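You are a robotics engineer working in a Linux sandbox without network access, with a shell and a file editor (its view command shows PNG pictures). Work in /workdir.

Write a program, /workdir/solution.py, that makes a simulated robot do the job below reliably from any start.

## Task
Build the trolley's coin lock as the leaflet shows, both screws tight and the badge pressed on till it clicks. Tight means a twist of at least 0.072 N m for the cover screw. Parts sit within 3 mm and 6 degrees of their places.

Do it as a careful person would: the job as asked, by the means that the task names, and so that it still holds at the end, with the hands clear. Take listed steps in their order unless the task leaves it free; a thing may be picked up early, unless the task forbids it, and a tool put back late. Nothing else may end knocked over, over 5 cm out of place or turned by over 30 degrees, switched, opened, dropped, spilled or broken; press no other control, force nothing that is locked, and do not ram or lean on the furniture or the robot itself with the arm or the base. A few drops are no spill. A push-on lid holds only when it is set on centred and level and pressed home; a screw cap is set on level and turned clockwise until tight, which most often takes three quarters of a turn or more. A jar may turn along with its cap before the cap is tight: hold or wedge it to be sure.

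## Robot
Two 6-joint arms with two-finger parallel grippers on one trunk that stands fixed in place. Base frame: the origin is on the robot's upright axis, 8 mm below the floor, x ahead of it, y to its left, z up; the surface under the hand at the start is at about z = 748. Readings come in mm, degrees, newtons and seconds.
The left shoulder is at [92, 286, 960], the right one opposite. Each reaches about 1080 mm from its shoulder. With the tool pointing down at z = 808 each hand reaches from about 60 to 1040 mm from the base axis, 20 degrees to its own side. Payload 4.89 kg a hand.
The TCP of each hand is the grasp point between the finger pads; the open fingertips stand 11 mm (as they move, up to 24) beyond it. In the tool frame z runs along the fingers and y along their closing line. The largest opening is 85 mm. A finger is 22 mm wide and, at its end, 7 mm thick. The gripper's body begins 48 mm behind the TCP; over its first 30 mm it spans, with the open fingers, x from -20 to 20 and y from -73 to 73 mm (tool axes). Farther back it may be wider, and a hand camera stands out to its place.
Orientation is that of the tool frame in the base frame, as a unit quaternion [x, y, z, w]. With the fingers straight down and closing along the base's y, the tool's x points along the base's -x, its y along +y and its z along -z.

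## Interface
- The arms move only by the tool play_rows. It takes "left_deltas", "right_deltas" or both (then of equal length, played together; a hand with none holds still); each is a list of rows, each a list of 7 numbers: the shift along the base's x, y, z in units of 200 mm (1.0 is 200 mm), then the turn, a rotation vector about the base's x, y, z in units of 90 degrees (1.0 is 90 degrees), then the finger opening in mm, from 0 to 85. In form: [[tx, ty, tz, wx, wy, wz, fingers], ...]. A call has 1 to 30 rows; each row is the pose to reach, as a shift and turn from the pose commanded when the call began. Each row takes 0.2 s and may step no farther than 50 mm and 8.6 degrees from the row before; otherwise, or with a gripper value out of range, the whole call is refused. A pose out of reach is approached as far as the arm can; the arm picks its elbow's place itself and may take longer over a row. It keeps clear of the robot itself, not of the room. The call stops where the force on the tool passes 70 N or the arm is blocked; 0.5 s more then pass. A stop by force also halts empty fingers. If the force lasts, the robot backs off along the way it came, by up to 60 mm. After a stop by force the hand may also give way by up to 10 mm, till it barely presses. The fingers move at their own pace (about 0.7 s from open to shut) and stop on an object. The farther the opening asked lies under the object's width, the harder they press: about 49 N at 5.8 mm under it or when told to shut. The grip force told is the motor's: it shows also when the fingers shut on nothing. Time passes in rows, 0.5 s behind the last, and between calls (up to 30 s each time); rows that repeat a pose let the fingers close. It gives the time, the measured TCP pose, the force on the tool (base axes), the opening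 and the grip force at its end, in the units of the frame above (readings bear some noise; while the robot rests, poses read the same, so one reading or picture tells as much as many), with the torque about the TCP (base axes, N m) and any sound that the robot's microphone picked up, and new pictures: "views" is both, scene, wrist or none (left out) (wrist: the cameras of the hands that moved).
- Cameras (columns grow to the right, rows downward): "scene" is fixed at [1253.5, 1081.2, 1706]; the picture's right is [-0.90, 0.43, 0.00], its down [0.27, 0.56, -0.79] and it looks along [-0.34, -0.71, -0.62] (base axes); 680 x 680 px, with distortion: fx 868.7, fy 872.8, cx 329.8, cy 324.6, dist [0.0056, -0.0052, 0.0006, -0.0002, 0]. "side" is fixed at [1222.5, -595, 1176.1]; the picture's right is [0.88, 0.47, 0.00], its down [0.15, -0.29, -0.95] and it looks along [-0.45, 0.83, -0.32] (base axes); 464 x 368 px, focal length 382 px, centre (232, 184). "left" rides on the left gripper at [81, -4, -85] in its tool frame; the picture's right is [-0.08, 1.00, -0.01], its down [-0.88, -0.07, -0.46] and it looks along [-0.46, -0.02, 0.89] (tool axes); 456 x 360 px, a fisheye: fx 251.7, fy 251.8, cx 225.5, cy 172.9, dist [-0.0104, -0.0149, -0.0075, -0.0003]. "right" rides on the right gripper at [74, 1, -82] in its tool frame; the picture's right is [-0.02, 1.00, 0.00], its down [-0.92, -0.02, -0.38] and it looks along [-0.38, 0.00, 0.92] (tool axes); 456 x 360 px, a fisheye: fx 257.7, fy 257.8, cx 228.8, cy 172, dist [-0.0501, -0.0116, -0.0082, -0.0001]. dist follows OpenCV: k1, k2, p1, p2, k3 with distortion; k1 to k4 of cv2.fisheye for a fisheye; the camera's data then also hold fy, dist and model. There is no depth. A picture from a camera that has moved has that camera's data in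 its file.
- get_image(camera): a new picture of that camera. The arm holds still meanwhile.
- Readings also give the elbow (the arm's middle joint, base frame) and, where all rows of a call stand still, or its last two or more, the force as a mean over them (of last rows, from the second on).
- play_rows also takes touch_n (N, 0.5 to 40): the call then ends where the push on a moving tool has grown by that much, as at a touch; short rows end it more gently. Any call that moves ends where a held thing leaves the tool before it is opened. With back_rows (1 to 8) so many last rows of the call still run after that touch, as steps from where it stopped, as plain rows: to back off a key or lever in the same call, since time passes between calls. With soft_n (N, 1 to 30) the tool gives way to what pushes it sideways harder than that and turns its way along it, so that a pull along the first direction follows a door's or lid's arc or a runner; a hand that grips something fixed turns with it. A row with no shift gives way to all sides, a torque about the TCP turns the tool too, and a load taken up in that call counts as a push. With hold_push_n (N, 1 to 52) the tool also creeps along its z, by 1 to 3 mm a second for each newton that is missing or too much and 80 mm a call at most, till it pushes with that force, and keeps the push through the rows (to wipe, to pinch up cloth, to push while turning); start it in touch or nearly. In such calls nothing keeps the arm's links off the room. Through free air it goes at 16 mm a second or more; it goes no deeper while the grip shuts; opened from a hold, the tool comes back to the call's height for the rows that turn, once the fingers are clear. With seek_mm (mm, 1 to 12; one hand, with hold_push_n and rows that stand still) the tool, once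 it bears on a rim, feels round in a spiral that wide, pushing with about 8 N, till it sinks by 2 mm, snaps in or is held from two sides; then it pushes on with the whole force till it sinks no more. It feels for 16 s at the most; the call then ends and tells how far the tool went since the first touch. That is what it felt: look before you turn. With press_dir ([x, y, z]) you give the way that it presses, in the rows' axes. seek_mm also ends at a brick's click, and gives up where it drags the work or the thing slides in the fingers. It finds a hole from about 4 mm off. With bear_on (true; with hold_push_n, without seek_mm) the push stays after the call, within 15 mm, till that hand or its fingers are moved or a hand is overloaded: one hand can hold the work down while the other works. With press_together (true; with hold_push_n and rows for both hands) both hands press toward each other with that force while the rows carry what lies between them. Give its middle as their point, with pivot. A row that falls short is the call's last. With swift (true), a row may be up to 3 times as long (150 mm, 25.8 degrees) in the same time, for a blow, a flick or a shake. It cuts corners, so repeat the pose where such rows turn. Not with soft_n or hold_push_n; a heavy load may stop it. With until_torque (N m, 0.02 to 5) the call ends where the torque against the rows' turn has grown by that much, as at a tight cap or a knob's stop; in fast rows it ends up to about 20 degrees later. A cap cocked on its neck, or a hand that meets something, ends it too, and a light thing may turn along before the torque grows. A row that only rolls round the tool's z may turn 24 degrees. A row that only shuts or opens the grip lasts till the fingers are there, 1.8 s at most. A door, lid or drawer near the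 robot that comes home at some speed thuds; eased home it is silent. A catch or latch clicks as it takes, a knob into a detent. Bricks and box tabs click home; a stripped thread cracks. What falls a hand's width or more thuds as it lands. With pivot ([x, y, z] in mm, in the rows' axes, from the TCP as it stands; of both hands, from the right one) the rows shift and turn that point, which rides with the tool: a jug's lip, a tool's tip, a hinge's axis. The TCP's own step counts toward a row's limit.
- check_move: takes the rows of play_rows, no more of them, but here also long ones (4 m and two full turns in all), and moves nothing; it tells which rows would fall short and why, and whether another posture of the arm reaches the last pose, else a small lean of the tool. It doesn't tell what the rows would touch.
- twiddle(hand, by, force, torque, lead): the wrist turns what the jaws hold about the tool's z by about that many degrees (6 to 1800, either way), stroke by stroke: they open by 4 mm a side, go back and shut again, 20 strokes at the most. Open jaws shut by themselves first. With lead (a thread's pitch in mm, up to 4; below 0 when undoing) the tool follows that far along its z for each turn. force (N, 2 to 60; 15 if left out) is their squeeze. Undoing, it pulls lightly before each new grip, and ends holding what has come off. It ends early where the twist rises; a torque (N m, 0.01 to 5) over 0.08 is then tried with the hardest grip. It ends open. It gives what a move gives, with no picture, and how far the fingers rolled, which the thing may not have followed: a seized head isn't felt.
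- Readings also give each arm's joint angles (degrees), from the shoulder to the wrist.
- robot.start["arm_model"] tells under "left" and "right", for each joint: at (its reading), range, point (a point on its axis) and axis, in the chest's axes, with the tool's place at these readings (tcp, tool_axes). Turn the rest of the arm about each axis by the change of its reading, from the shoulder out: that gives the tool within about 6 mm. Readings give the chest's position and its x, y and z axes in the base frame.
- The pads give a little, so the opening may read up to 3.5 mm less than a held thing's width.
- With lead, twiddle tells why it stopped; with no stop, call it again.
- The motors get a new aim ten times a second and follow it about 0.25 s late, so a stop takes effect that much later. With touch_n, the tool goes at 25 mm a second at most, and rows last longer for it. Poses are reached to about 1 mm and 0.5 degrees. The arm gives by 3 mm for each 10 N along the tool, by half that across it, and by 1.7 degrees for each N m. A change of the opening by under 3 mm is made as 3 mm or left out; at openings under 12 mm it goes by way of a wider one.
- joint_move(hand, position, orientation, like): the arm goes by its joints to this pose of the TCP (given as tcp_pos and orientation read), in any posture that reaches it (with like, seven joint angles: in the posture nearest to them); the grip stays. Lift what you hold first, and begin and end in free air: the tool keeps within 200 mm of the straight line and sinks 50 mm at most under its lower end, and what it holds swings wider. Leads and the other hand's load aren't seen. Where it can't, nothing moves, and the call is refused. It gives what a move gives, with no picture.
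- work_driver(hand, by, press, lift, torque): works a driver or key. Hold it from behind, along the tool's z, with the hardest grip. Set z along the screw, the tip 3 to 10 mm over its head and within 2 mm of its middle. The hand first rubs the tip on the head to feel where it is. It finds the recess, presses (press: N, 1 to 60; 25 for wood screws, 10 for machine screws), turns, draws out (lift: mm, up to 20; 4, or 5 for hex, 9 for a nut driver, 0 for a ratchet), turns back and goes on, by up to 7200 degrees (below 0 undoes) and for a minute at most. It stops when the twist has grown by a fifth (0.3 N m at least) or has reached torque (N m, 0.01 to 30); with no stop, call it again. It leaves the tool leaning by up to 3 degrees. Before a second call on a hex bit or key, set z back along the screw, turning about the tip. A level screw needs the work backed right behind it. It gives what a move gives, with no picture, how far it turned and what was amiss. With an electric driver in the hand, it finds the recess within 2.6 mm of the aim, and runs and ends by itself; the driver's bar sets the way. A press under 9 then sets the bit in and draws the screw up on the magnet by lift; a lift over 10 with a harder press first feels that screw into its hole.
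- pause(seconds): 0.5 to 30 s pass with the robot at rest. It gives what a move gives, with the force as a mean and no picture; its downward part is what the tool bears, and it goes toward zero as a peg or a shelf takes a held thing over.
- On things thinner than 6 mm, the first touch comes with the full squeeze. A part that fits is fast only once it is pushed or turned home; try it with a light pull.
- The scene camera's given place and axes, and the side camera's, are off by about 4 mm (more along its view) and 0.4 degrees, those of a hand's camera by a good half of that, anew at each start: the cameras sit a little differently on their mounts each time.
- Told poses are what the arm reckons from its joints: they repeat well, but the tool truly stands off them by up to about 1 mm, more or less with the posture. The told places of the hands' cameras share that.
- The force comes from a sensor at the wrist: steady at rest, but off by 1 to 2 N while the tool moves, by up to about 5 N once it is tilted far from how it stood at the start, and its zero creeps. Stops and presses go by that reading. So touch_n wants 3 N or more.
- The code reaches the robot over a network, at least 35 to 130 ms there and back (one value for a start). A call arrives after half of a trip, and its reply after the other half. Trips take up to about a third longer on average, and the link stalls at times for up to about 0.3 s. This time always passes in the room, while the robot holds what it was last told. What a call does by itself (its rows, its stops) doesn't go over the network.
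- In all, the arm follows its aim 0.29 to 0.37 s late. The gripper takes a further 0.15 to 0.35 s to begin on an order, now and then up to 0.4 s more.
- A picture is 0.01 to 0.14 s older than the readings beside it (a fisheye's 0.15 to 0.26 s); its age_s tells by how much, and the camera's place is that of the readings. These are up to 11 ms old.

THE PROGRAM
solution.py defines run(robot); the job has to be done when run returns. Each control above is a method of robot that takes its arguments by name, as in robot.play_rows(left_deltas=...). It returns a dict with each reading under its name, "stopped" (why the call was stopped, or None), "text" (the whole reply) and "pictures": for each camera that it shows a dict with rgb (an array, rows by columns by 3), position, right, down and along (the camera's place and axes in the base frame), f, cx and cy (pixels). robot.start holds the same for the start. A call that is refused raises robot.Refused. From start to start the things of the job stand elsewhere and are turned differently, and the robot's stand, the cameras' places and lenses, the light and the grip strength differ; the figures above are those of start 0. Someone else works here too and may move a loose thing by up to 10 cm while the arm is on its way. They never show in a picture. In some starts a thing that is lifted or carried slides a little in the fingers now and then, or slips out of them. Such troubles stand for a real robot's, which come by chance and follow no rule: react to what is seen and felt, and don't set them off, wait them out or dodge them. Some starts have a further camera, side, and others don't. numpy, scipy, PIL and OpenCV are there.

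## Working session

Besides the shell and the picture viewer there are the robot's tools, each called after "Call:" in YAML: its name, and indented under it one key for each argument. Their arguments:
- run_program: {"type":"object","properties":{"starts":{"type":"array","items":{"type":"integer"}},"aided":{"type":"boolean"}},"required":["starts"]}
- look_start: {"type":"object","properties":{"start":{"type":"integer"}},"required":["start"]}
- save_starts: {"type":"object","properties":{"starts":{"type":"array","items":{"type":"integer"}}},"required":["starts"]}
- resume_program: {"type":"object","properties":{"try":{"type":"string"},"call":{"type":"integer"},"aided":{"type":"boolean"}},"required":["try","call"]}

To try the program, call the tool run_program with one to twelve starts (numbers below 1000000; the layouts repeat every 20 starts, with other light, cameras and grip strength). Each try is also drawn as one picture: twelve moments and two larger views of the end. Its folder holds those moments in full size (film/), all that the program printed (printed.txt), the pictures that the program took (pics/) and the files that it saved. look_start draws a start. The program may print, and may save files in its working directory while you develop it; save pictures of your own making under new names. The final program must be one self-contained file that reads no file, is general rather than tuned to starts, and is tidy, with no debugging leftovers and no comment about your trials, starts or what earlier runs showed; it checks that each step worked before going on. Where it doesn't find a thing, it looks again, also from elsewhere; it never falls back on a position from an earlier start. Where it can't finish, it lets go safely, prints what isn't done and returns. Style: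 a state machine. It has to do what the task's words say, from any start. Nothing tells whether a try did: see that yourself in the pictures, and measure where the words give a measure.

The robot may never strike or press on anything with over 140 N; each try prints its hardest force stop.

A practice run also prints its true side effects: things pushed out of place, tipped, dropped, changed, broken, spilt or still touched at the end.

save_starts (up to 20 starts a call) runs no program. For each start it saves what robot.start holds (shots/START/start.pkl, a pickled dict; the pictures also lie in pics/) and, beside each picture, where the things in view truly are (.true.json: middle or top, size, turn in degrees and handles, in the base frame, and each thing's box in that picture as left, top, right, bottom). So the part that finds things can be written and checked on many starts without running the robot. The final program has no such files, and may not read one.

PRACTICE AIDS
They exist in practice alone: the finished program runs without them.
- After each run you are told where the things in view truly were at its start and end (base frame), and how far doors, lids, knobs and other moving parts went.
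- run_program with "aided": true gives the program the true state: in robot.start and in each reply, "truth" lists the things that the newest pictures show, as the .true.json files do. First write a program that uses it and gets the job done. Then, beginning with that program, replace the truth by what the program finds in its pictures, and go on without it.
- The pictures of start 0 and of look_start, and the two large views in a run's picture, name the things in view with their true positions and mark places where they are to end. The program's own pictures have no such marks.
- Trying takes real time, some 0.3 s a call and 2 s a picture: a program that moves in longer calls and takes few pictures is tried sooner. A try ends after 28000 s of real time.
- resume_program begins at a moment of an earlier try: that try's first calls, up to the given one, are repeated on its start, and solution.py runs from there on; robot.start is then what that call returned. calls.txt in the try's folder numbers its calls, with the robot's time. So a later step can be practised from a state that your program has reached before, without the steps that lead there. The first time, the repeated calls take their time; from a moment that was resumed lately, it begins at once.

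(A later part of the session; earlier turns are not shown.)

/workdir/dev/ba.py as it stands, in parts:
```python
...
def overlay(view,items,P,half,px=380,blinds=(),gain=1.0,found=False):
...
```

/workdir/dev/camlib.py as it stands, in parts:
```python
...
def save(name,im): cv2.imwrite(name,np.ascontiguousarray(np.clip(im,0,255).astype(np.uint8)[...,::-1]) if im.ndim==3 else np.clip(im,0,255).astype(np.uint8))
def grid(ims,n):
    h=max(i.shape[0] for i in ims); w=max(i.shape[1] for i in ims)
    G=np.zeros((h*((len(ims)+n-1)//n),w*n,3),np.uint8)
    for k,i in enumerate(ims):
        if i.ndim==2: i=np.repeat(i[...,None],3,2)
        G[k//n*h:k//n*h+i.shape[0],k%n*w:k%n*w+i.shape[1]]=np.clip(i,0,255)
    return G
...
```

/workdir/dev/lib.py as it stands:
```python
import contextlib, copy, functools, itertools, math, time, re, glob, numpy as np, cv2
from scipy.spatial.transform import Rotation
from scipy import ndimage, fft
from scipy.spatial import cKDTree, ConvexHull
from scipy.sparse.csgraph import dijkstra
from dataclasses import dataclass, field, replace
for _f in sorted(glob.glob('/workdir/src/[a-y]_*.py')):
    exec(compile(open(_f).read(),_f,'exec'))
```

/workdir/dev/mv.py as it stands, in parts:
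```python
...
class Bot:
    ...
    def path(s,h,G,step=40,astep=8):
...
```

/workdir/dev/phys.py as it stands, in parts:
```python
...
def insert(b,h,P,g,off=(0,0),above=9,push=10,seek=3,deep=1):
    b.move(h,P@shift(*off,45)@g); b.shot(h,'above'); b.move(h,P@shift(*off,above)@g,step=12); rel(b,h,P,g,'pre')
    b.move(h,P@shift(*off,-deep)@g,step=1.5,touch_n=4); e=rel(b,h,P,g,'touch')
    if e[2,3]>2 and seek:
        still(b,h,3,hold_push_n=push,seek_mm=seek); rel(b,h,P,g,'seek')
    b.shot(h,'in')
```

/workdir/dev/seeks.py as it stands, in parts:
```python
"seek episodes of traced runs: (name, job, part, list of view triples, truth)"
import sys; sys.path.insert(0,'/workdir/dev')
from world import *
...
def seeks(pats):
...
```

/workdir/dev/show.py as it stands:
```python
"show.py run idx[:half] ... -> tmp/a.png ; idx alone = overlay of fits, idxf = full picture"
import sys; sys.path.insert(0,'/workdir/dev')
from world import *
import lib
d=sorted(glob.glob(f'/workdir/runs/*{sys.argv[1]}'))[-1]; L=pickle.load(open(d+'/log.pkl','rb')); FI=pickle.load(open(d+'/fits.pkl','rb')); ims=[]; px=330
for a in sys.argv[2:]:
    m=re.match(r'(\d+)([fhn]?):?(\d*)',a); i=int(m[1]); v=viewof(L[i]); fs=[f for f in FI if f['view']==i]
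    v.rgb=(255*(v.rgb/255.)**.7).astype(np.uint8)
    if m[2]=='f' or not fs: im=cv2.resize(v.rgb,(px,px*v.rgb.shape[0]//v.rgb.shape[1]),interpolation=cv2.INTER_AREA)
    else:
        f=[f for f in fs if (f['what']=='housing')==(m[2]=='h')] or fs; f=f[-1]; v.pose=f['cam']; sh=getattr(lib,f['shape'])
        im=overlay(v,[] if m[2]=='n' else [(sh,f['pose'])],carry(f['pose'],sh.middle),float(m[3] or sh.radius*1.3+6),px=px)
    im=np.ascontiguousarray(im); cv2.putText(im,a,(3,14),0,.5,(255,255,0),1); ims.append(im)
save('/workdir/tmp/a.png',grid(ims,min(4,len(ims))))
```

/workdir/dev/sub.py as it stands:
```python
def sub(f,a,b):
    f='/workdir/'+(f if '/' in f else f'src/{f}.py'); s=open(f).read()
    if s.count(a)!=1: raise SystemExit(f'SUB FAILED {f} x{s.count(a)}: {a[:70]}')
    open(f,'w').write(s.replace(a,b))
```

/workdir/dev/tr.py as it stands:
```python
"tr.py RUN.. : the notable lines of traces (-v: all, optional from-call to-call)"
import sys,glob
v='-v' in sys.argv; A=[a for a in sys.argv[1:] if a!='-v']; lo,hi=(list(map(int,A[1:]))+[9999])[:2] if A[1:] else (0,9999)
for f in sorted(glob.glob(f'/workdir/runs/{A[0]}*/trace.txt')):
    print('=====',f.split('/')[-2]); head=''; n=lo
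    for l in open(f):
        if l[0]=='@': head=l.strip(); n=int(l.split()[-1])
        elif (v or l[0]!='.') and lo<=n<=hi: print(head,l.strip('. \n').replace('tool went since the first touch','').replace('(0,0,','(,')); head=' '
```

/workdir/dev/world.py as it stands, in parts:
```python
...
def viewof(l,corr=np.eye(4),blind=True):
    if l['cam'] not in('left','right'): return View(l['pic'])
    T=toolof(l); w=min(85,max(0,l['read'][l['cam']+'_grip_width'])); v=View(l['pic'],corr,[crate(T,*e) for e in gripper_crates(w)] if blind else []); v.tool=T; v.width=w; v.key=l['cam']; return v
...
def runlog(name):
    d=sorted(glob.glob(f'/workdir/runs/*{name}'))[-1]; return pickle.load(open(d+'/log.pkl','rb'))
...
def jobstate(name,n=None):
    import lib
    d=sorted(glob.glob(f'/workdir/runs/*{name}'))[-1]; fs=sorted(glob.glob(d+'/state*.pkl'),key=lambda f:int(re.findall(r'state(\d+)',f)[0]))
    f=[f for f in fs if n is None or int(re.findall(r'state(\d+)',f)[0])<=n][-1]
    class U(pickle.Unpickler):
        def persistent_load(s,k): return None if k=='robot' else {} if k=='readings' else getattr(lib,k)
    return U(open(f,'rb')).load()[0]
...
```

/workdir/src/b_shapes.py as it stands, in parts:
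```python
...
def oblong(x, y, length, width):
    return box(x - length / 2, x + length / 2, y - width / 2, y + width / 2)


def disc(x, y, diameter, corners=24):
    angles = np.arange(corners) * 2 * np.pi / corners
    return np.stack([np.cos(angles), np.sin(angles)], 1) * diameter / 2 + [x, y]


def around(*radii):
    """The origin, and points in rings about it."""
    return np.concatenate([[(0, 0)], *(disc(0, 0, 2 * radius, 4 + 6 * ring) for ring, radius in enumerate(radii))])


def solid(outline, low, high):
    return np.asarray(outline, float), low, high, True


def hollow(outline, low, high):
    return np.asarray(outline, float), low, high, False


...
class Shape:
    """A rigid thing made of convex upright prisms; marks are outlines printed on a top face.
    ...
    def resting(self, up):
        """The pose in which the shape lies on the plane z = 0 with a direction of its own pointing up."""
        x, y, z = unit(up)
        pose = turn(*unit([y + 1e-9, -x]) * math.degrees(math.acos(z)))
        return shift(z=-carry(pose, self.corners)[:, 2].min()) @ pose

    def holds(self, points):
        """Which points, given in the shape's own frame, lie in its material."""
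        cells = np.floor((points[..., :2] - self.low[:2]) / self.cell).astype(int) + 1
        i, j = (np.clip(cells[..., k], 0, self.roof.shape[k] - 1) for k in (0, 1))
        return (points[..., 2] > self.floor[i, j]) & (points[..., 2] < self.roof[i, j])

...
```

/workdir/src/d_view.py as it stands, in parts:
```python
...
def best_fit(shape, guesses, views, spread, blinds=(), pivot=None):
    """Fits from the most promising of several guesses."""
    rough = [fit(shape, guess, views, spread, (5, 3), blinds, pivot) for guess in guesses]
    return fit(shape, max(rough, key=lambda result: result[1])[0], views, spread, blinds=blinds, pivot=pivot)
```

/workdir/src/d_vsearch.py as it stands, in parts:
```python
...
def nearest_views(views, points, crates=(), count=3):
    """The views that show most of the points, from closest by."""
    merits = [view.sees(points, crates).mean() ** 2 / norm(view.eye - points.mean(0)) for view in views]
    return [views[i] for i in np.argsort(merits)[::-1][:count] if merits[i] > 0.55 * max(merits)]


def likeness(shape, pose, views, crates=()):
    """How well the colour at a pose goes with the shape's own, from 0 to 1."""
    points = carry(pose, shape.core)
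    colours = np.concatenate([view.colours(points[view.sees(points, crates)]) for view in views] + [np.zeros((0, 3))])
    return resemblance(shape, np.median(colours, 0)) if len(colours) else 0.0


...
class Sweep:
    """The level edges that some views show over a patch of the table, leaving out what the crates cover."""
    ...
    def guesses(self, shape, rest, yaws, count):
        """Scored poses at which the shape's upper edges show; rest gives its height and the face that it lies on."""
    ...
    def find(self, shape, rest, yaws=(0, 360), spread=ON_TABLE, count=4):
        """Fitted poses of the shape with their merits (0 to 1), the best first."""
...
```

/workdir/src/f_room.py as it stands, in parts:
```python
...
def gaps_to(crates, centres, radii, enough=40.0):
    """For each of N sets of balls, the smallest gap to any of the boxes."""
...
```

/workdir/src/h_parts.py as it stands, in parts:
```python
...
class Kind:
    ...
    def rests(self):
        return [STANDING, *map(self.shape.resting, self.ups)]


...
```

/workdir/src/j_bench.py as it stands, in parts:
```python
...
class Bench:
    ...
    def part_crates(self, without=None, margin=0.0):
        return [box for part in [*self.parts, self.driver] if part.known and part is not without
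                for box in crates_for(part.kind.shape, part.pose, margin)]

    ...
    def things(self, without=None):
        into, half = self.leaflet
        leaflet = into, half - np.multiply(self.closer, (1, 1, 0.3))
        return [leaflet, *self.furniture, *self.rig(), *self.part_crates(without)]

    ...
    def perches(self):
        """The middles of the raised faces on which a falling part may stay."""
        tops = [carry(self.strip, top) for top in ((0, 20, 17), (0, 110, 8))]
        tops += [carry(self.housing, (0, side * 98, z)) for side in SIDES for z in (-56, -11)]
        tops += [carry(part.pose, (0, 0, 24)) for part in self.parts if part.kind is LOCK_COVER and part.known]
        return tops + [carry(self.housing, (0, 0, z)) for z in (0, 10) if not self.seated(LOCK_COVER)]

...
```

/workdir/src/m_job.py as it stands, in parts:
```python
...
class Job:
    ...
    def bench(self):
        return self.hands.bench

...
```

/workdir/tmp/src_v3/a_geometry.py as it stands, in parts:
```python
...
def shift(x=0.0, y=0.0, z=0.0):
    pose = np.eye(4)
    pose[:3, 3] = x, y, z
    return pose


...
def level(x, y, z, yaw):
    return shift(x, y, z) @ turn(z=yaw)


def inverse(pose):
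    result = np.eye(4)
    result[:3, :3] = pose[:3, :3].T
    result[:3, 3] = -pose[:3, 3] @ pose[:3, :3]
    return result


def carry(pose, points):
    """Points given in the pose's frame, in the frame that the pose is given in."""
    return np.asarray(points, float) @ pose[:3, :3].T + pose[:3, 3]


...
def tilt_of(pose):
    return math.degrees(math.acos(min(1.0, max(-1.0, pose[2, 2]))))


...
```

```bash
cd /workdir && cat > tmp/t1.py <<'E'
import sys; sys.path.insert(0,'/workdir/dev')
from seeks import *
for name,j,p,V,t in seeks(['037_start116']):
    if p.kind is not COVER_SCREW: continue
    B=j.bench; print(name,t and t['centre'],t and t.get('tilt'),len(V))
    views=V[:3]; shape=SCREW
    for top in B.perches():
        print('top',top.round())
    top=B.perches()[-1]
    sw=Sweep(views,top,70,1.0)
    rest=shift(z=top[2])@p.kind.rests[1]
    for pose,sc in sw.guesses(shape,rest,(0,360),20):
        vs=nearest_views(views,carry(pose,shape.core))
        print(carry(pose,shape.middle).round(),round(sc,2),round(likeness(shape,pose,vs),2),len(vs))
    for pose,m in sw.find(shape,rest,spread=PERCHED,count=2):
        print('found',carry(pose,shape.middle).round(1),round(m,2),tilt_of(pose),gaps_to(B.things(), carry(pose, shape.points)[None], 0),(gaps_to(B.part_crates(margin=1), carry(pose, shape.core)[:, None], 0) > 0).mean())
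    print([ (x['name'],x['centre']) for x in V[0].truth if 'screw' in x['name']])
    break
E
python tmp/t1.py
```

```text
037_116@391 [813.0, -75.0, 831.0] 85 6
top [910.  47. 759.]
top [923. 136. 750.]
top [796.  31. 746.]
top [796.  31. 791.]
top [ 766. -162.  746.]
top [ 766. -162.  791.]
top [781. -65. 826.]
[813. -74. 830.] 0.67 0.35 2
[825. -39. 830.] 0.65 0.47 2
[820. -38. 830.] 0.61 0.06 2
[808. -76. 830.] 0.6 0.06 3
[744. -92. 830.] 0.57 0.05 2
[749. -93. 830.] 0.55 0.04 2
[826. -33. 830.] 0.54 1.0 2
[771. -31. 830.] 0.5 1.0 2
[766. -30. 830.] 0.48 1.0 2
[780. -32. 830.] 0.48 0.08 2
[ 818. -103.  830.] 0.47 0.08 3
[787. -33. 830.] 0.44 0.03 2
[750. -87. 830.] 0.44 0.0 3
[741. -86. 830.] 0.44 0.0 2
[842. -69. 830.] 0.43 0.02 1
[753. -22. 830.] 0.42 0.29 2
[770. -61. 830.] 0.42 0.0 3
[833. -85. 830.] 0.42 0.02 2
[769. -66. 830.] 0.41 0.0 3
[834. -79. 830.] 0.41 0.02 2
found [825.6 -33.1 830.5] 0.53 86.69571869725834 [6.74] 1.0
found [770.3 -31.4 827.9] 0.06 90.06314207178418 [-0.89] 0.95
[('cover screw', [800.0, -48.0, 819.0]), ('cover screw', [813.0, -75.0, 831.0])]
```

```bash
cd /workdir && cp -r src tmp/src_v4 && cat > tmp/e.py <<'E'
import sys; sys.path.insert(0,'/workdir/dev')
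from sub import sub
sub('b_shapes','''        inner = ndimage.distance_transform_edt(self.roof > self.floor) * self.cell > 2
        columns = np.dstack([grid, self.floor, self.roof])[inner]
        x, y, low, high = columns[np.linspace(0, len(columns) - 1, 60).astype(int)].T
        self.core = np.stack([x, y, low + (high - low) * np.resize([0.9, 0.75, 0.6], 60)], 1)
''','''        x, y, low, high = np.dstack([grid, self.floor, self.roof])[self.roof > self.floor].T
        points = np.stack([x, y, low + (high - low) * np.resize([0.9, 0.75, 0.6], len(x))], 1)
        inner = points[self.holds(points[:, None] + np.insert(around(1.8), 2, 0, 1)).all(1)]
        self.core = inner[np.linspace(0, len(inner) - 1, 60).astype(int)]
''')
E
python tmp/e.py; python tmp/t1.py | sed -n '9,12p;29,32p'
cat > tmp/cand2.py <<'E'
import sys; sys.path.insert(0,'/workdir/dev')
from seeks import *
import lib
OUT=[]
for k,(name,j,p,V,t) in enumerate(seeks(['027','028_start75','029','035','036','037'])):
    print(name,p.kind.name,t and (carry(inverse(j.bench.housing),t['centre']).round(),t.get('tilt')),len(V),flush=True)
E
python tmp/cand2.py 2>&1 | awk '{print}' | cut -c1-110
```

```text
[813. -74. 830.] 0.67 0.99 2
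[825. -39. 830.] 0.65 0.16 2
[820. -38. 830.] 0.61 0.01 2
[808. -76. 830.] 0.6 0.01 3
found [812.8 -75.1 830.9] 0.79 85.46996527084939 [0.92] 1.0
found [744.9 -92.8 830.1] 0.01 78.230991702232 [0.83] 1.0
[('cover screw', [800.0, -48.0, 819.0]), ('cover screw', [813.0, -75.0, 831.0])]
027_66@164 pawl (array([-19., -15.,  10.]), 71) 45
028_75@138 pawl buffer (array([ 14.,  29., -56.]), 90) 6
029_67@294 cover screw (array([  5., -17.,  29.]), 78) 3
029_67@350 cover screw (array([ 58., -71., -57.]), 85) 3
029_70@192 guide plate (array([ 54., 150., -55.]), 0) 3
029_70@286 cover screw (array([109., 155., -40.]), 0) 15
029_72@91 locking slide (array([ 114., -243.,  -52.]), 0) 3
029_81@209 pawl (array([   5., -133.,  -55.]), 0) 3
029_81@281 guide plate (array([ -11., -278.,  -55.]), 0) 3
029_84@135 pawl (array([ 112., -119.,  -54.]), 0) 3
029_84@211 coin drawer (array([  13., -201.,  -53.]), 0) 3
029_85@295 cover screw (array([-72., -57., -57.]), 85) 3
029_88@68 locking slide (array([214., 379., -53.]), 0) 3
035_102@50 chain anchor (array([  13., -259.,  -54.]), 13) 3
035_103@131 pawl buffer (array([110., 194., -49.]), 90) 12
035_105@71 locking slide (array([-36., -57., -54.]), 0) 42
035_106@346 coin badge None 3
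035_108@101 pawl buffer (array([-21.,  21.,   3.]), 73) 9
035_109@195 coin drawer (array([  76., -103.,  -52.]), 0) 3
036_112@51 chain anchor (array([-249.,  363.,  -52.]), 90) 15
036_112@177 pawl buffer (array([-24.,  21.,   3.]), 0) 6
036_112@287 guide plate (array([   9., -315.,  -55.]), 0) 3
036_113@45 chain anchor (array([ 172., -183.,  -53.]), 0) 3
036_113@62 chain anchor (array([ 148., -179.,  -54.]), 13) 3
036_113@145 pawl buffer (array([101., 128., -39.]), 90) 3
036_113@247 pawl buffer (array([ 56., 194., -56.]), 90) 6
036_113@340 pawl (array([-25.,  12.,   5.]), 0) 3
036_114@51 chain anchor (array([ 101., -272.,  -51.]), 90) 3
036_114@132 locking slide (array([105., -77., -52.]), 0) 3
036_114@176 pawl buffer (array([  4.,  -4., -56.]), 90) 15
036_115@91 chain anchor (array([ 67., 322., -53.]), 180) 12
036_115@152 locking slide (array([ 112., -180.,  -55.]), 90) 3
036_115@233 pawl buffer (array([-82.,  46., -55.]), 90) 12
036_115@289 pawl buffer (array([-78.,  61., -56.]), 90) 9
036_115@326 pawl buffer (array([-76.,  74., -56.]), 90) 9
036_115@393 pawl buffer (array([-66.,  93., -56.]), 90) 9
036_115@555 guide plate (array([-74., -48., -55.]), 0) 3
036_115@630 coin drawer (array([  79., -128.,  -53.]), 180) 3
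037_116@229 guide plate (array([   5., -259.,  -55.]), 0) 6
037_116@291 lock cover (array([-62., 213., -46.]), 0) 6
037_116@316 lock cover (array([-60., 189., -46.]), 0) 6
037_116@391 cover screw (array([33., -4., 29.]), 85) 6
037_117@49 chain anchor (array([ 67., 214., -52.]), 0) 6
037_117@95 chain anchor (array([-80., 163., -54.]), 13) 6
037_117@189 locking slide (array([  59., -119.,  -53.]), 72) 6
037_117@298 pawl buffer (array([-11.,  14.,   9.]), 0) 6
037_117@364 pawl (array([  39., -260.,  -55.]), 0) 6
037_117@392 pawl (array([  24., -191.,  -55.]), 0) 6
037_117@439 guide plate (array([ -61., -339.,  -55.]), 0) 6
037_117@466 guide plate (array([ -56., -285.,  -55.]), 0) 6
037_117@540 lock cover (array([-81., 114., -47.]), 178) 6
037_117@582 lock cover (array([-73., 109., -46.]), 178) 12
037_117@645 lock cover (array([-73., 115., -46.]), 178) 18
037_117@733 lock cover (array([-72., 115., -46.]), 178) 24
037_117@794 lock cover (array([-73., 120., -46.]), 178) 24
037_118@134 pawl (array([ -40., -143.,  -55.]), 90) 6
037_118@261 guide plate (array([-175., -268.,  -55.]), 0) 6
037_118@291 guide plate (array([-38., -51., -55.]), 0) 6
037_118@353 coin drawer (array([ 77., -70., -52.]), 180) 6
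037_118@403 lock cover (array([168., 273., -44.]), 175) 6
037_118@467 lock cover (array([171.,  96., -46.]), 178) 6
037_118@497 lock cover (array([171.,  17., -46.]), 178) 6
037_118@522 lock cover (array([167., -18., -46.]), 178) 6
037_118@547 lock cover (array([157., -31., -46.]), 178) 6
037_118@598 lock cover (array([157., -24., -46.]), 178) 18
037_118@660 lock cover (array([147., -52., -46.]), 178) 6
037_118@686 lock cover (array([146., -48., -46.]), 178) 6
037_118@725 lock cover (array([147., -50., -46.]), 178) 12
037_118@762 lock cover (array([142., -51., -46.]), 178) 18
037_119@75 locking slide (array([ 91., -83., -51.]), 0) 6
037_119@127 pawl buffer (array([-60.,  11., -55.]), 90) 6
037_119@267 pawl (array([ 34., 144., -55.]), 0) 6
037_119@333 guide plate (array([ 39., -69., -52.]), 6) 6
037_119@416 coin drawer (array([  56., -223.,  -45.]), 90) 6
037_119@523 cover screw (array([ 85., 117., -44.]), 0) 6
037_119@567 cover screw (array([ 12., -17.,  21.]), 2) 42
037_119@710 cover screw (array([  8., -18.,  21.]), 1) 48
037_119@875 cover screw (array([ 10., -16.,  20.]), 1) 12
037_120@161 pawl (array([  26., -136.,  -55.]), 0) 6
037_120@264 coin drawer (array([133., -73., -53.]), 0) 6
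037_120@424 coin badge (array([-25.,   3.,  32.]), 3) 6
037_132@44 chain anchor (array([ 77., 449., -52.]), 0) 6
037_132@110 pawl buffer (array([ 79.,  36., -56.]), 90) 6
037_132@246 pawl (array([-37., -69., -55.]), 0) 6
037_132@309 guide plate (array([  -3., -133.,  -55.]), 0) 6
037_132@426 lock cover (array([-73., -48., -45.]), 180) 12
037_132@561 lock cover (array([-73., -49., -46.]), 179) 12
```

```bash
cd /workdir; python dev/tr.py 037_start119 -v 440 640 | grep -v "rummage" | cut -c1-190 | head -50; python dev/tr.py 037_start119 -v 567 580 | cut -c1-190 | head -8
```

```text
===== 037_start119
@set_down drawer 442 #126 load 0.85  (0.1,0,-0.1)(0.1,0.2,0.2) true(-0.3,-0.3,0.7)y-66t90
  lower (0,0.1,-0.4) F (-0.4,-0.3,2.8)
@approach drawer 450 miss 459 (-0.6,0.6,-1.5) (-0.6,-0.2,3.4)
  take right cost 70 [ 844 -318  758  -79  -41   -8] (10.8, 0, 10) w 61.1/61 F 40.5 closer 0
@set_down drawer 460 #130 load 0.83  (-0.4,-0.3,-0.7)(0,-2.8,0) true(0,-0.1,-0.5)y-0t0
  lower (0.1,0.2,-0.1) F (1.1,-0.7,2.4)
@approach drawer 468 take right cost 0 [ 840 -326  766   -2    0    0] (5, 0, 11.5) w 27.9/28 F 40.5 closer 0
@seat drawer 478 #134 load 0.74  (0.1,-0.2,0.2)(0,-0.7,-0.1) true(-0.1,0.4,0.6)y-1t0
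  #134 housing 0.69 (-0.2,-0.2,-0.1)
  lower (0.4,0.6,4.1) F (0.3,-0.4,0.3)
  > the right : [-0.9, -0.8, -4.0]
  release (-0.5,-0.3,-0.1) F (0.9,-0.1,1.4)
@inspect drawer 485 #136 housing 0.66 (0.1,0,0.1)
  #136 sits True 0.86 (,0) true(-0.9,-0.2,1.1)y-1t0
@approach cover 488 take left cost 0 [ 684  164  761 -172    0    0] (0, 0, 17) w 58.0/58 F 40.0 closer 0
@seat cover 500 #139 load 0.57  (0,-0.2,0.5)(0.1,1.2,-0.4) true(0.3,0,0.3)y-1t0
  #139 housing 0.57 (1.1,0.7,0.1)
  lower (0.2,-0.5,3.0) F (-0.2,-0.3,0.1)
  > the left : [-1.1, 1.0, -2.1]
  release (-1.0,0.2,0.1) F (1.7,-0.9,0)
@inspect cover 507 #141 housing 0.71 (-0.5,0.1,0.1)
  #141 sits True 0.71 (,0) true(-0.7,0.7,0.7)y0t0
  #141 housing 0.71 (-0.6,0.2,0.9)
@approach screw 510 take left cost 4 [923 114 791 119  -3  -1] (0, 0, 31.5) w 8.8/8.7 F 41.5 closer 0
@seat screw 521 SLID 522 (-32.6,-9.5,83.4) tilt 1 0
  DROPPED at (67.0,92.0,77.0) -> [ 85. 117. -44.] t0
  TROUBLE forced
@approach screw 535 take left cost 1 [898  76 788 111   0   0] (0, 0, 31.5) w 8.8/8.7 F 41.3 closer 0
@seat screw 545 #152 load 0.57  (0,-0.1,0)(-0.2,-0.6,0) true(1.2,-0.4,-0.9)y43t0
  #152 housing 0.79 (-0.2,0.1,-0.1)
  lower (0.9,-0.4,-0.4) F (2.6,-2.6,-0.4)
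@inspect screw 552 #154 housing 0.76 (0.3,0,-0.2)
  #154 sits True 0.60 (,0) true(0.6,-0.4,-1.2)y40t0
@approach screw 555 take left cost 9 [ 920   68  792 -166    2   -9] (0, 0, 31.5) w 8.8/8.7 F 41.9 closer 0
@seat screw 565 SLID 566 (-10.4,-1.3,36.9) tilt 1 30
  DROPPED at (13.0,-20.0,94.0) -> [ 12. -18.  22.] t7
  TROUBLE forced
@plan screw 604 TROUBLE there is no way to take the cover screw
@plan screw 616 TROUBLE there is no way to take the cover screw
  miss 641 (1.2,1.0,-3.1) (1.0,-1.2,2.1)
  miss 642 (-0.6,-0.7,3.6) (0.8,-1.0,0)
  miss 644 (-0.5,-1.2,3.7) (0.6,-0.7,0.2)
===== 037_start119
@seek_part screw 567 rummage [157, 158, 159] 0.43@[834   4 823]/92 0.41@[801  24 791]/84 0.41@[792  37 759]/12 true(-4.6,-23.8,-11.5)y-55t0
  rummage [160, 161, 162] 0.50@[906  80 750]/83 0.50@[864  -9 784]/86 0.41@[761  -8 786]/88 true(-77.1,-100.5,62.3)y-51t0
  rummage [163, 164, 165] 0.47@[806 -84 789]/93 0.43@[813  39 737]/88 0.31@[777  -3 790]/91 true(14.8,26.7,26.7)y-89t1
  rummage [166, 167, 168] 0.48@[ 778 -138  756]/6 0.34@[855 -72 796]/96 0.33@[859 -72 795]/100 true(43.5,80.6,59.8)y23t2
  rummage [169, 170, 171] 0.48@[ 838 -153  754]/0 0.41@[ 795 -125  762]/8 0.40@[ 787 -138  742]/81 true(-15.8,96.3,62.3)y-7t2
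  rummage [172, 173, 174] 0.60@[872 -40 740]/86 0.60@[747 -43 740]/85 0.33@[ 812 -152  783]/85 true(-42.8,20.1,71.8)y36t0
```

```bash
cd /workdir && python dev/show.py 037_start119 157f 158f 159f 163f; python - <<'E'
import sys; sys.path.insert(0,'/workdir/dev')
from world import *
L=runlog('037_start119'); j=jobstate('037_start119',567); B=j.bench; C={a.hand:a.correction for a in j.hands.arms}
ims=[]
for i in (157,158,159,163,164,165,166,167):
    v=viewof(L[i],C[L[i]['cam']]); ims.append(overlay(v,[],carry(B.housing,(15,-18,28)),35,px=250))
save('/workdir/tmp/a.png',grid(ims,4))
E
```

```text
(no output)
```

View /workdir/tmp/a.png

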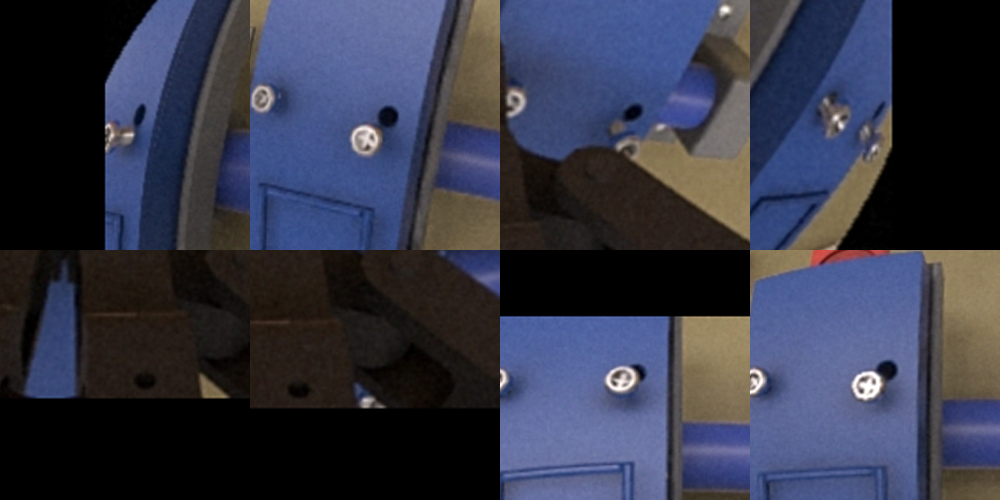

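```bash
cd /workdir && grep -n "self.core" src/b_shapes.py && python dev/tr.py 037_start118 380 800 | grep -v rummage | cut -c1-170 | head -50
```

```text
96:        self.core = inner[np.linspace(0, len(inner) - 1, 60).astype(int)]
===== 037_start118
@approach cover 391 take left cost 75 [781 330 757  13  -4  18] (42, 0, 15) w 58.1/58 F 54.3 closer 0
@set_down cover 401 > heard: thud
  DROPPED at (88.0,159.0,92.0) -> [168. 273. -44.] t175
@approach cover 419 take left cost 270 [ 931  384  753 -161    0    0] (15, 0, 17) w 58.1/58 F 52.4 closer 0
@look_again cover 435 > the left upper arm leant on something, up to 14 N
  > the left upper arm leant on something, up to 14 N
@approach cover 438 take left cost 75 [944 320 754 109 -45 -15] (30, 0, 17) w 58.1/58 F 53.9 closer 0
@approach cover 459 #132 confirm lock cover 0.52  (0,-0.2,-0.7)
  take left cost 114 [955 286 788 -90   0   0] (0, 0, 17) w 70.3/58 F 2.0 closer 0
  TROUBLE the lock cover wasn't gripped
@approach cover 485 drag left -15 0 [938 196 784   0   0 -10] (-5.7,-84.5)
@look_again cover 495 #143 confirm lock cover 0.16 GONE (-1.4,-2.8,0)
@approach cover 509 drag left -56 0 [941 118 784   0   0 -10] (-17.2,-52.1)
@look_again cover 520 #152 confirm lock cover 0.20 GONE (2.4,-1.1,0)(,4.3)
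@approach cover 534 drag left -54 0 [940  81 784 -20  -3  -9] (-22.9,-19.8)
@look_again cover 545 #161 confirm lock cover 0.28 GONE (-3.4,3.9,0)(,-176.1)
@approach cover 559 drag left -53 0 [929  65 784 140  -6  -8] (-1.1,12.1)
@look_again cover 571 #170 confirm lock cover 0.35 GONE (4.5,-3.7,0)
@approach cover 585 drag left -52 0 [930  71 784   0   0 -10] (-0.4,12.3)
@look_again cover 596 #179 confirm lock cover 0.42 GONE (2.6,-2.2,0)(,-179.1)
@approach cover 634 drag left -57 0 [929  74 784 -20  -3  -9] (-6.8,-29.3)
@approach cover 647 drag left -58 0 [926  49 784 -20  -3  -9] (-12.1,-1.2)
@look_again cover 658 #203 confirm lock cover 0.42 GONE (-1.9,-4.0,0)
@approach cover 673 #210 confirm cover screw 0.37 GONE (1.8,0.5,0)(1.0,-1.5,0)
  search screw MISSING
  drag left -55 0 [921  44 784 140  -6  -8] (-1.2,11.9)
@look_again cover 684 #212 confirm lock cover 0.34 GONE (2.4,-2.6,0)(,-178.9)
@approach cover 698 drag left -57 0 [919  49 784 -20  -3  -9] (1.5,-11.6)
@approach cover 711 drag left -54 0 [920  42 784 140  -6  -8] (-1.1,12.2)
@look_again cover 723 #224 confirm lock cover 0.34 GONE (2.5,-3.4,0)(,-179.9)
@approach cover 749 drag left -53 0 [921  50 784   0   0 -10] (-11.7,-0.8)
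@look_again cover 760 #239 confirm lock cover 0.33 GONE (-1.8,-2.2,0)
@approach cover 798 drag left -58 0 [914  45 784 140  -6  -8] (0.7,-12.2)
```

```bash
cd /workdir && python dev/tr.py 037_start132 400 700 | cut -c1-190 | head -40
```

```text
===== 037_start132
@seat cover 424 DROPPED at (18.0,-1.0,71.0) -> [-3. -8. 22.] t7
@seek_part cover 426 rummage [116, 117, 118] 0.46@[720  16 752]/4 0.32@[715  18 752]/178 0.21@[791  28 843]/88 true(0.9,15.4,-0.5)y-17t179
  rummage [119, 120, 121] 0.60@[721  32 751]/180 0.44@[721  32 754]/1 0.10@[696  36 797]/89 true(-0.2,-1.1,0.7)y-79t179
  rummage [122, 123, 124] 0.66@[720  34 751]/2 0.50@[720  33 752]/179 0.05@[744   6 754]/176 true(0.6,-2.5,0.6)y-2t179
  rummage [125, 126, 127] 0.67@[721  32 751]/179 0.37@[721  32 753]/1 0.21@[712  43 752]/1 true(-0.2,-1.2,1.4)y-45t179
@recheck cover 450 #129 sits False 0.05 0.06 (,0) true(19.7,56.8,-54.6)y80t90
@seek_part anchor 454 rummage [130, 131, 132] 0.57@[748 140 746]/91 0.17@[747 138 746]/1 0.11@[723 142 746]/89 true(0.2,-0.8,0.2)y89t90
  rummage [133, 134, 135] 0.56@[748 140 746]/90 0.21@[748 137 745]/2 0.19@[737 139 756]/91 true(0,-1.1,0.3)y87t90
  rummage [136, 137, 138] 0.56@[748 140 746]/90 0.34@[748 142 746]/1 0.33@[748 139 746]/3 true(0.3,-0.7,-0.4)y89t90
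  rummage [139, 140, 141] 0.58@[748 140 746]/91 0.19@[747 137 746]/2 0.18@[748 142 746]/1 true(-0.1,-1.0,0.2)y86t90
@approach anchor 478 drag left -93 0 [742 139 778  96   0   0] (-60.4,59.5)
@approach anchor 491 take left cost 129 [679 200 765  -4   1  18] (0, 0, 7.5) w 15.1/15 F 41.1 closer 0
@approach anchor 509 take left cost 97 [631 247 762 106 -46 -13] (-12, 0, 7.5) w 36.1/36 F 42.2 closer 0
@set_down anchor 520 #151 load 0.69 CH (0,0.1,-1.1)(0.2,-0.7,4.2) true(-0.2,0.6,-0.7)y-4t0
@approach cover 548 drag left 42 85.0 [727  64 798   0  30   0] (-1.7,12.6)
@look_again cover 559 #160 confirm lock cover 0.29 GONE (2.5,5.1,0)
@seek_part cover 561 rummage [161, 162, 163] 0.68@[722  32 750]/179 0.28@[723  31 751]/1 0.20@[714  17 796]/89 true(-0.6,-1.4,1.5)y-83t179
  rummage [164, 165, 166] 0.56@[721  32 751]/180 0.38@[722  32 753]/2 0.07@[716  38 750]/179 true(-0.3,-1.1,0.9)y57t179
  rummage [167, 168, 169] 0.50@[721  32 751]/179 0.41@[721  32 754]/1 0.04@[682  44 796]/90 true(-0.2,-1.2,1.0)y25t179
  rummage [170, 171, 172] 0.66@[721  32 751]/180 0.46@[721  32 753]/3 0.10@[729  24 753]/3 true(-0.1,-1.0,0.8)y70t179
@approach cover 585 drag left 34 85.0 [712  67 792  20  19   7] (-1.0,11.8)
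  miss 591 (0.3,-4.3,-18.7)(2.8,-1.6,0.4) (3.7,-20.4,29.4)
  miss 592 (0.1,-0.5,4.1) (3.9,-19.0,22.3)
  TROUBLE the left arm was stopped (it touches something)
@recheck cover 592 miss 593 (0.2,-1.2,6.9) (5.0,-19.4,16.0)
  miss 594 (0.3,-1.4,6.3)(-0.9,0.5,0.2) (8.7,-21.4,2.3)
  TROUBLE the left arm was stopped (it touches something)
@recheck cover 594 miss 595 (-0.2,7.1,6.0)(-1.6,0.5,-0.7) (0.1,0.5,0.1)
@approach cover 600 drag left 44 85.0 [727  64 799   0  30   0] (-1.1,11.6)
@look_again cover 611 #179 confirm lock cover 0.29 GONE (1.7,4.9,0)
@seek_part cover 613 rummage [180, 181, 182] 0.67@[721  32 751]/179 0.29@[723  31 751]/2 0.14@[704  28 796]/89 true(-0.1,-1.4,1.3)y55t179
  rummage [183, 184, 185] 0.57@[721  32 751]/180 0.38@[722  32 753]/2 0.08@[727  10 795]/90 true(-0.4,-1.2,0.9)y42t179
  rummage [186, 187, 188] 0.50@[721  32 751]/179 0.41@[721  32 754]/1 0.04@[681  43 796]/92 true(-0.3,-1.2,0.8)y-2t179
  rummage [189, 190, 191] 0.65@[721  32 750]/179 0.33@[722  32 753]/1 0.12@[696  32 795]/92 true(-0.5,-1.1,1.5)y-19t179
@approach cover 637 drag left 43 85.0 [727  64 798   0  30   0] (-0.8,11.8)
@look_again cover 648 #194 confirm lock cover 0.30 GONE (1.5,4.9,0)
@seek_part cover 650 rummage [195, 196, 197] 0.70@[721  32 751]/179 0.40@[713  18 796]/89 0.30@[723  31 752]/1 true(-0.2,-1.2,1.3)y-78t179
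  rummage [198, 199, 200] 0.57@[721  32 751]/179 0.40@[722  32 753]/1 0.07@[716  38 750]/179 true(-0.2,-1.2,1.0)y44t179
  rummage [201, 202, 203] 0.50@[721  32 751]/179 0.37@[722  32 753]/0 0.05@[698  58 795]/90 true(-0.3,-1.2,0.9)y12t179
```

```bash
cd /workdir && python dev/show.py 037_start118 132 143n 161n 170n 179n 203 212 224
```

```text
(no output)
```

View /workdir/tmp/a.png

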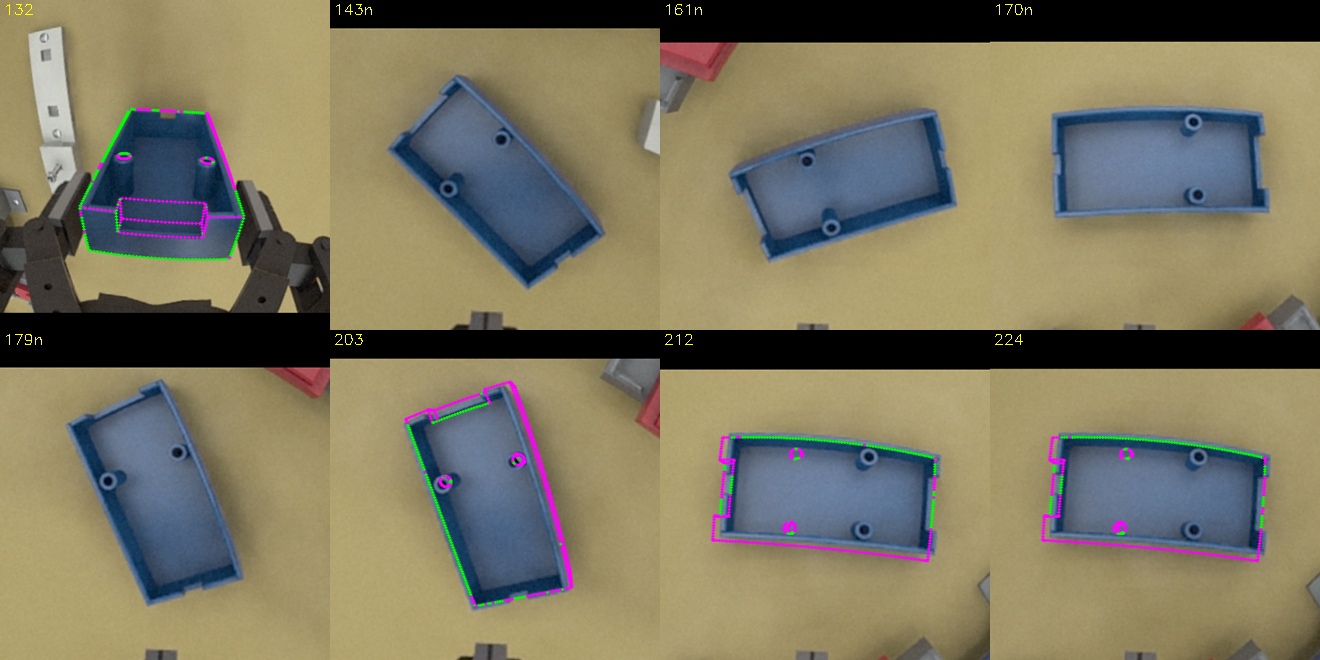

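```bash
cd /workdir && cat > tmp/t2.py <<'E'
import sys; sys.path.insert(0,'/workdir/dev')
from seeks import *
def cover(wall=3,top=21,boss=10,b0=0,nw=5,nh=6,fh=10.4):
    return Shape([solid(oblong(0, 0, 116, 58), 0, 24), hollow(oblong(0,0,116-2*wall,58-2*wall),0,top), solid(oblong(-26, 0, 31.2, 41.3), 24, 27),
               hollow(oblong(-26, 0, 24.7, 34.6), 24, 27), hollow(box(50, 58, -15.7, 15.7), 0, fh), hollow(box(-58,-50,-nw,nw),0,nh)]
              + [solid(disc(17, side * 20, boss), b0, 22) for side in SIDES]
              + [hollow(disc(17, side * 20, 5.9), 0, 24) for side in SIDES], tint=(-0.38, -0.33), vivid=True)
EP=[]
for name,j,p,V,t in seeks(['037_start118','037_start117']):
    if p.kind is LOCK_COVER and name[4:] in('118@467','118@497','118@547','117@540','118@403'):
        S=cover(); vs=V[3:6]
        g=[level(*t['centre'][:2],j.bench.table,t['yaw']+a)@S.resting(UNDERSIDE) for a in range(0,360,90)]
        T,su=best_fit(S,g,vs,(3,3,3,3,3,5)); print(name,round(su,2),round(tilt_of(T),1),(T[2,:3]).round(3),round(T[2,3]-j.bench.table,1)); EP.append((T,vs))
base=dict(wall=3,top=21,boss=10,b0=0,nw=5,nh=6,fh=10.4)
for k,vals in dict(wall=(2,2.5,3,3.5),top=(19,20,21,22),boss=(9,10,11,12),b0=(0,1,2,4),nw=(4,5,6,7),nh=(4,5,6,7,8),fh=(9.4,10.4,11.4)).items():
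    sc=[]
    for v in vals:
        S=cover(**{**base,k:v}); sc.append(np.mean([fit(S,T,vs,(3,3,3,3,3,5),(2,1.5))[1] for T,vs in EP]))
    base[k]=vals[int(np.argmax(sc))]; print(k,vals,np.round(np.array(sc)*1000))
S=cover(**base); ims=[]
for T,vs in EP[:4]:
    T=fit(S,T,vs,(3,3,3,3,3,5))[0]; ims.append(overlay(vs[0],[(S,T)],carry(T,S.middle),75,px=400))
save('/workdir/tmp/a.png',grid(ims[:3],3))
E
python tmp/t2.py
```

```text
037_117@540 0.74 177.5 [-0.04 -0.01 -1.  ] 25.5
037_118@403 0.8 175.6 [-0.08  0.01 -1.  ] 28.4
037_118@467 0.75 177.9 [-0.04  0.   -1.  ] 26.0
037_118@497 0.75 177.4 [-0.04 -0.01 -1.  ] 26.3
037_118@547 0.78 177.6 [-0.04 -0.01 -1.  ] 26.1
wall (2, 2.5, 3, 3.5) [690. 783. 763. 647.]
top (19, 20, 21, 22) [714. 754. 783. 784.]
boss (9, 10, 11, 12) [802. 784. 743. 726.]
b0 (0, 1, 2, 4) [802. 796. 785. 771.]
nw (4, 5, 6, 7) [796. 802. 801. 798.]
nh (4, 5, 6, 7, 8) [802. 802. 802. 798. 796.]
fh (9.4, 10.4, 11.4) [799. 802. 799.]
```

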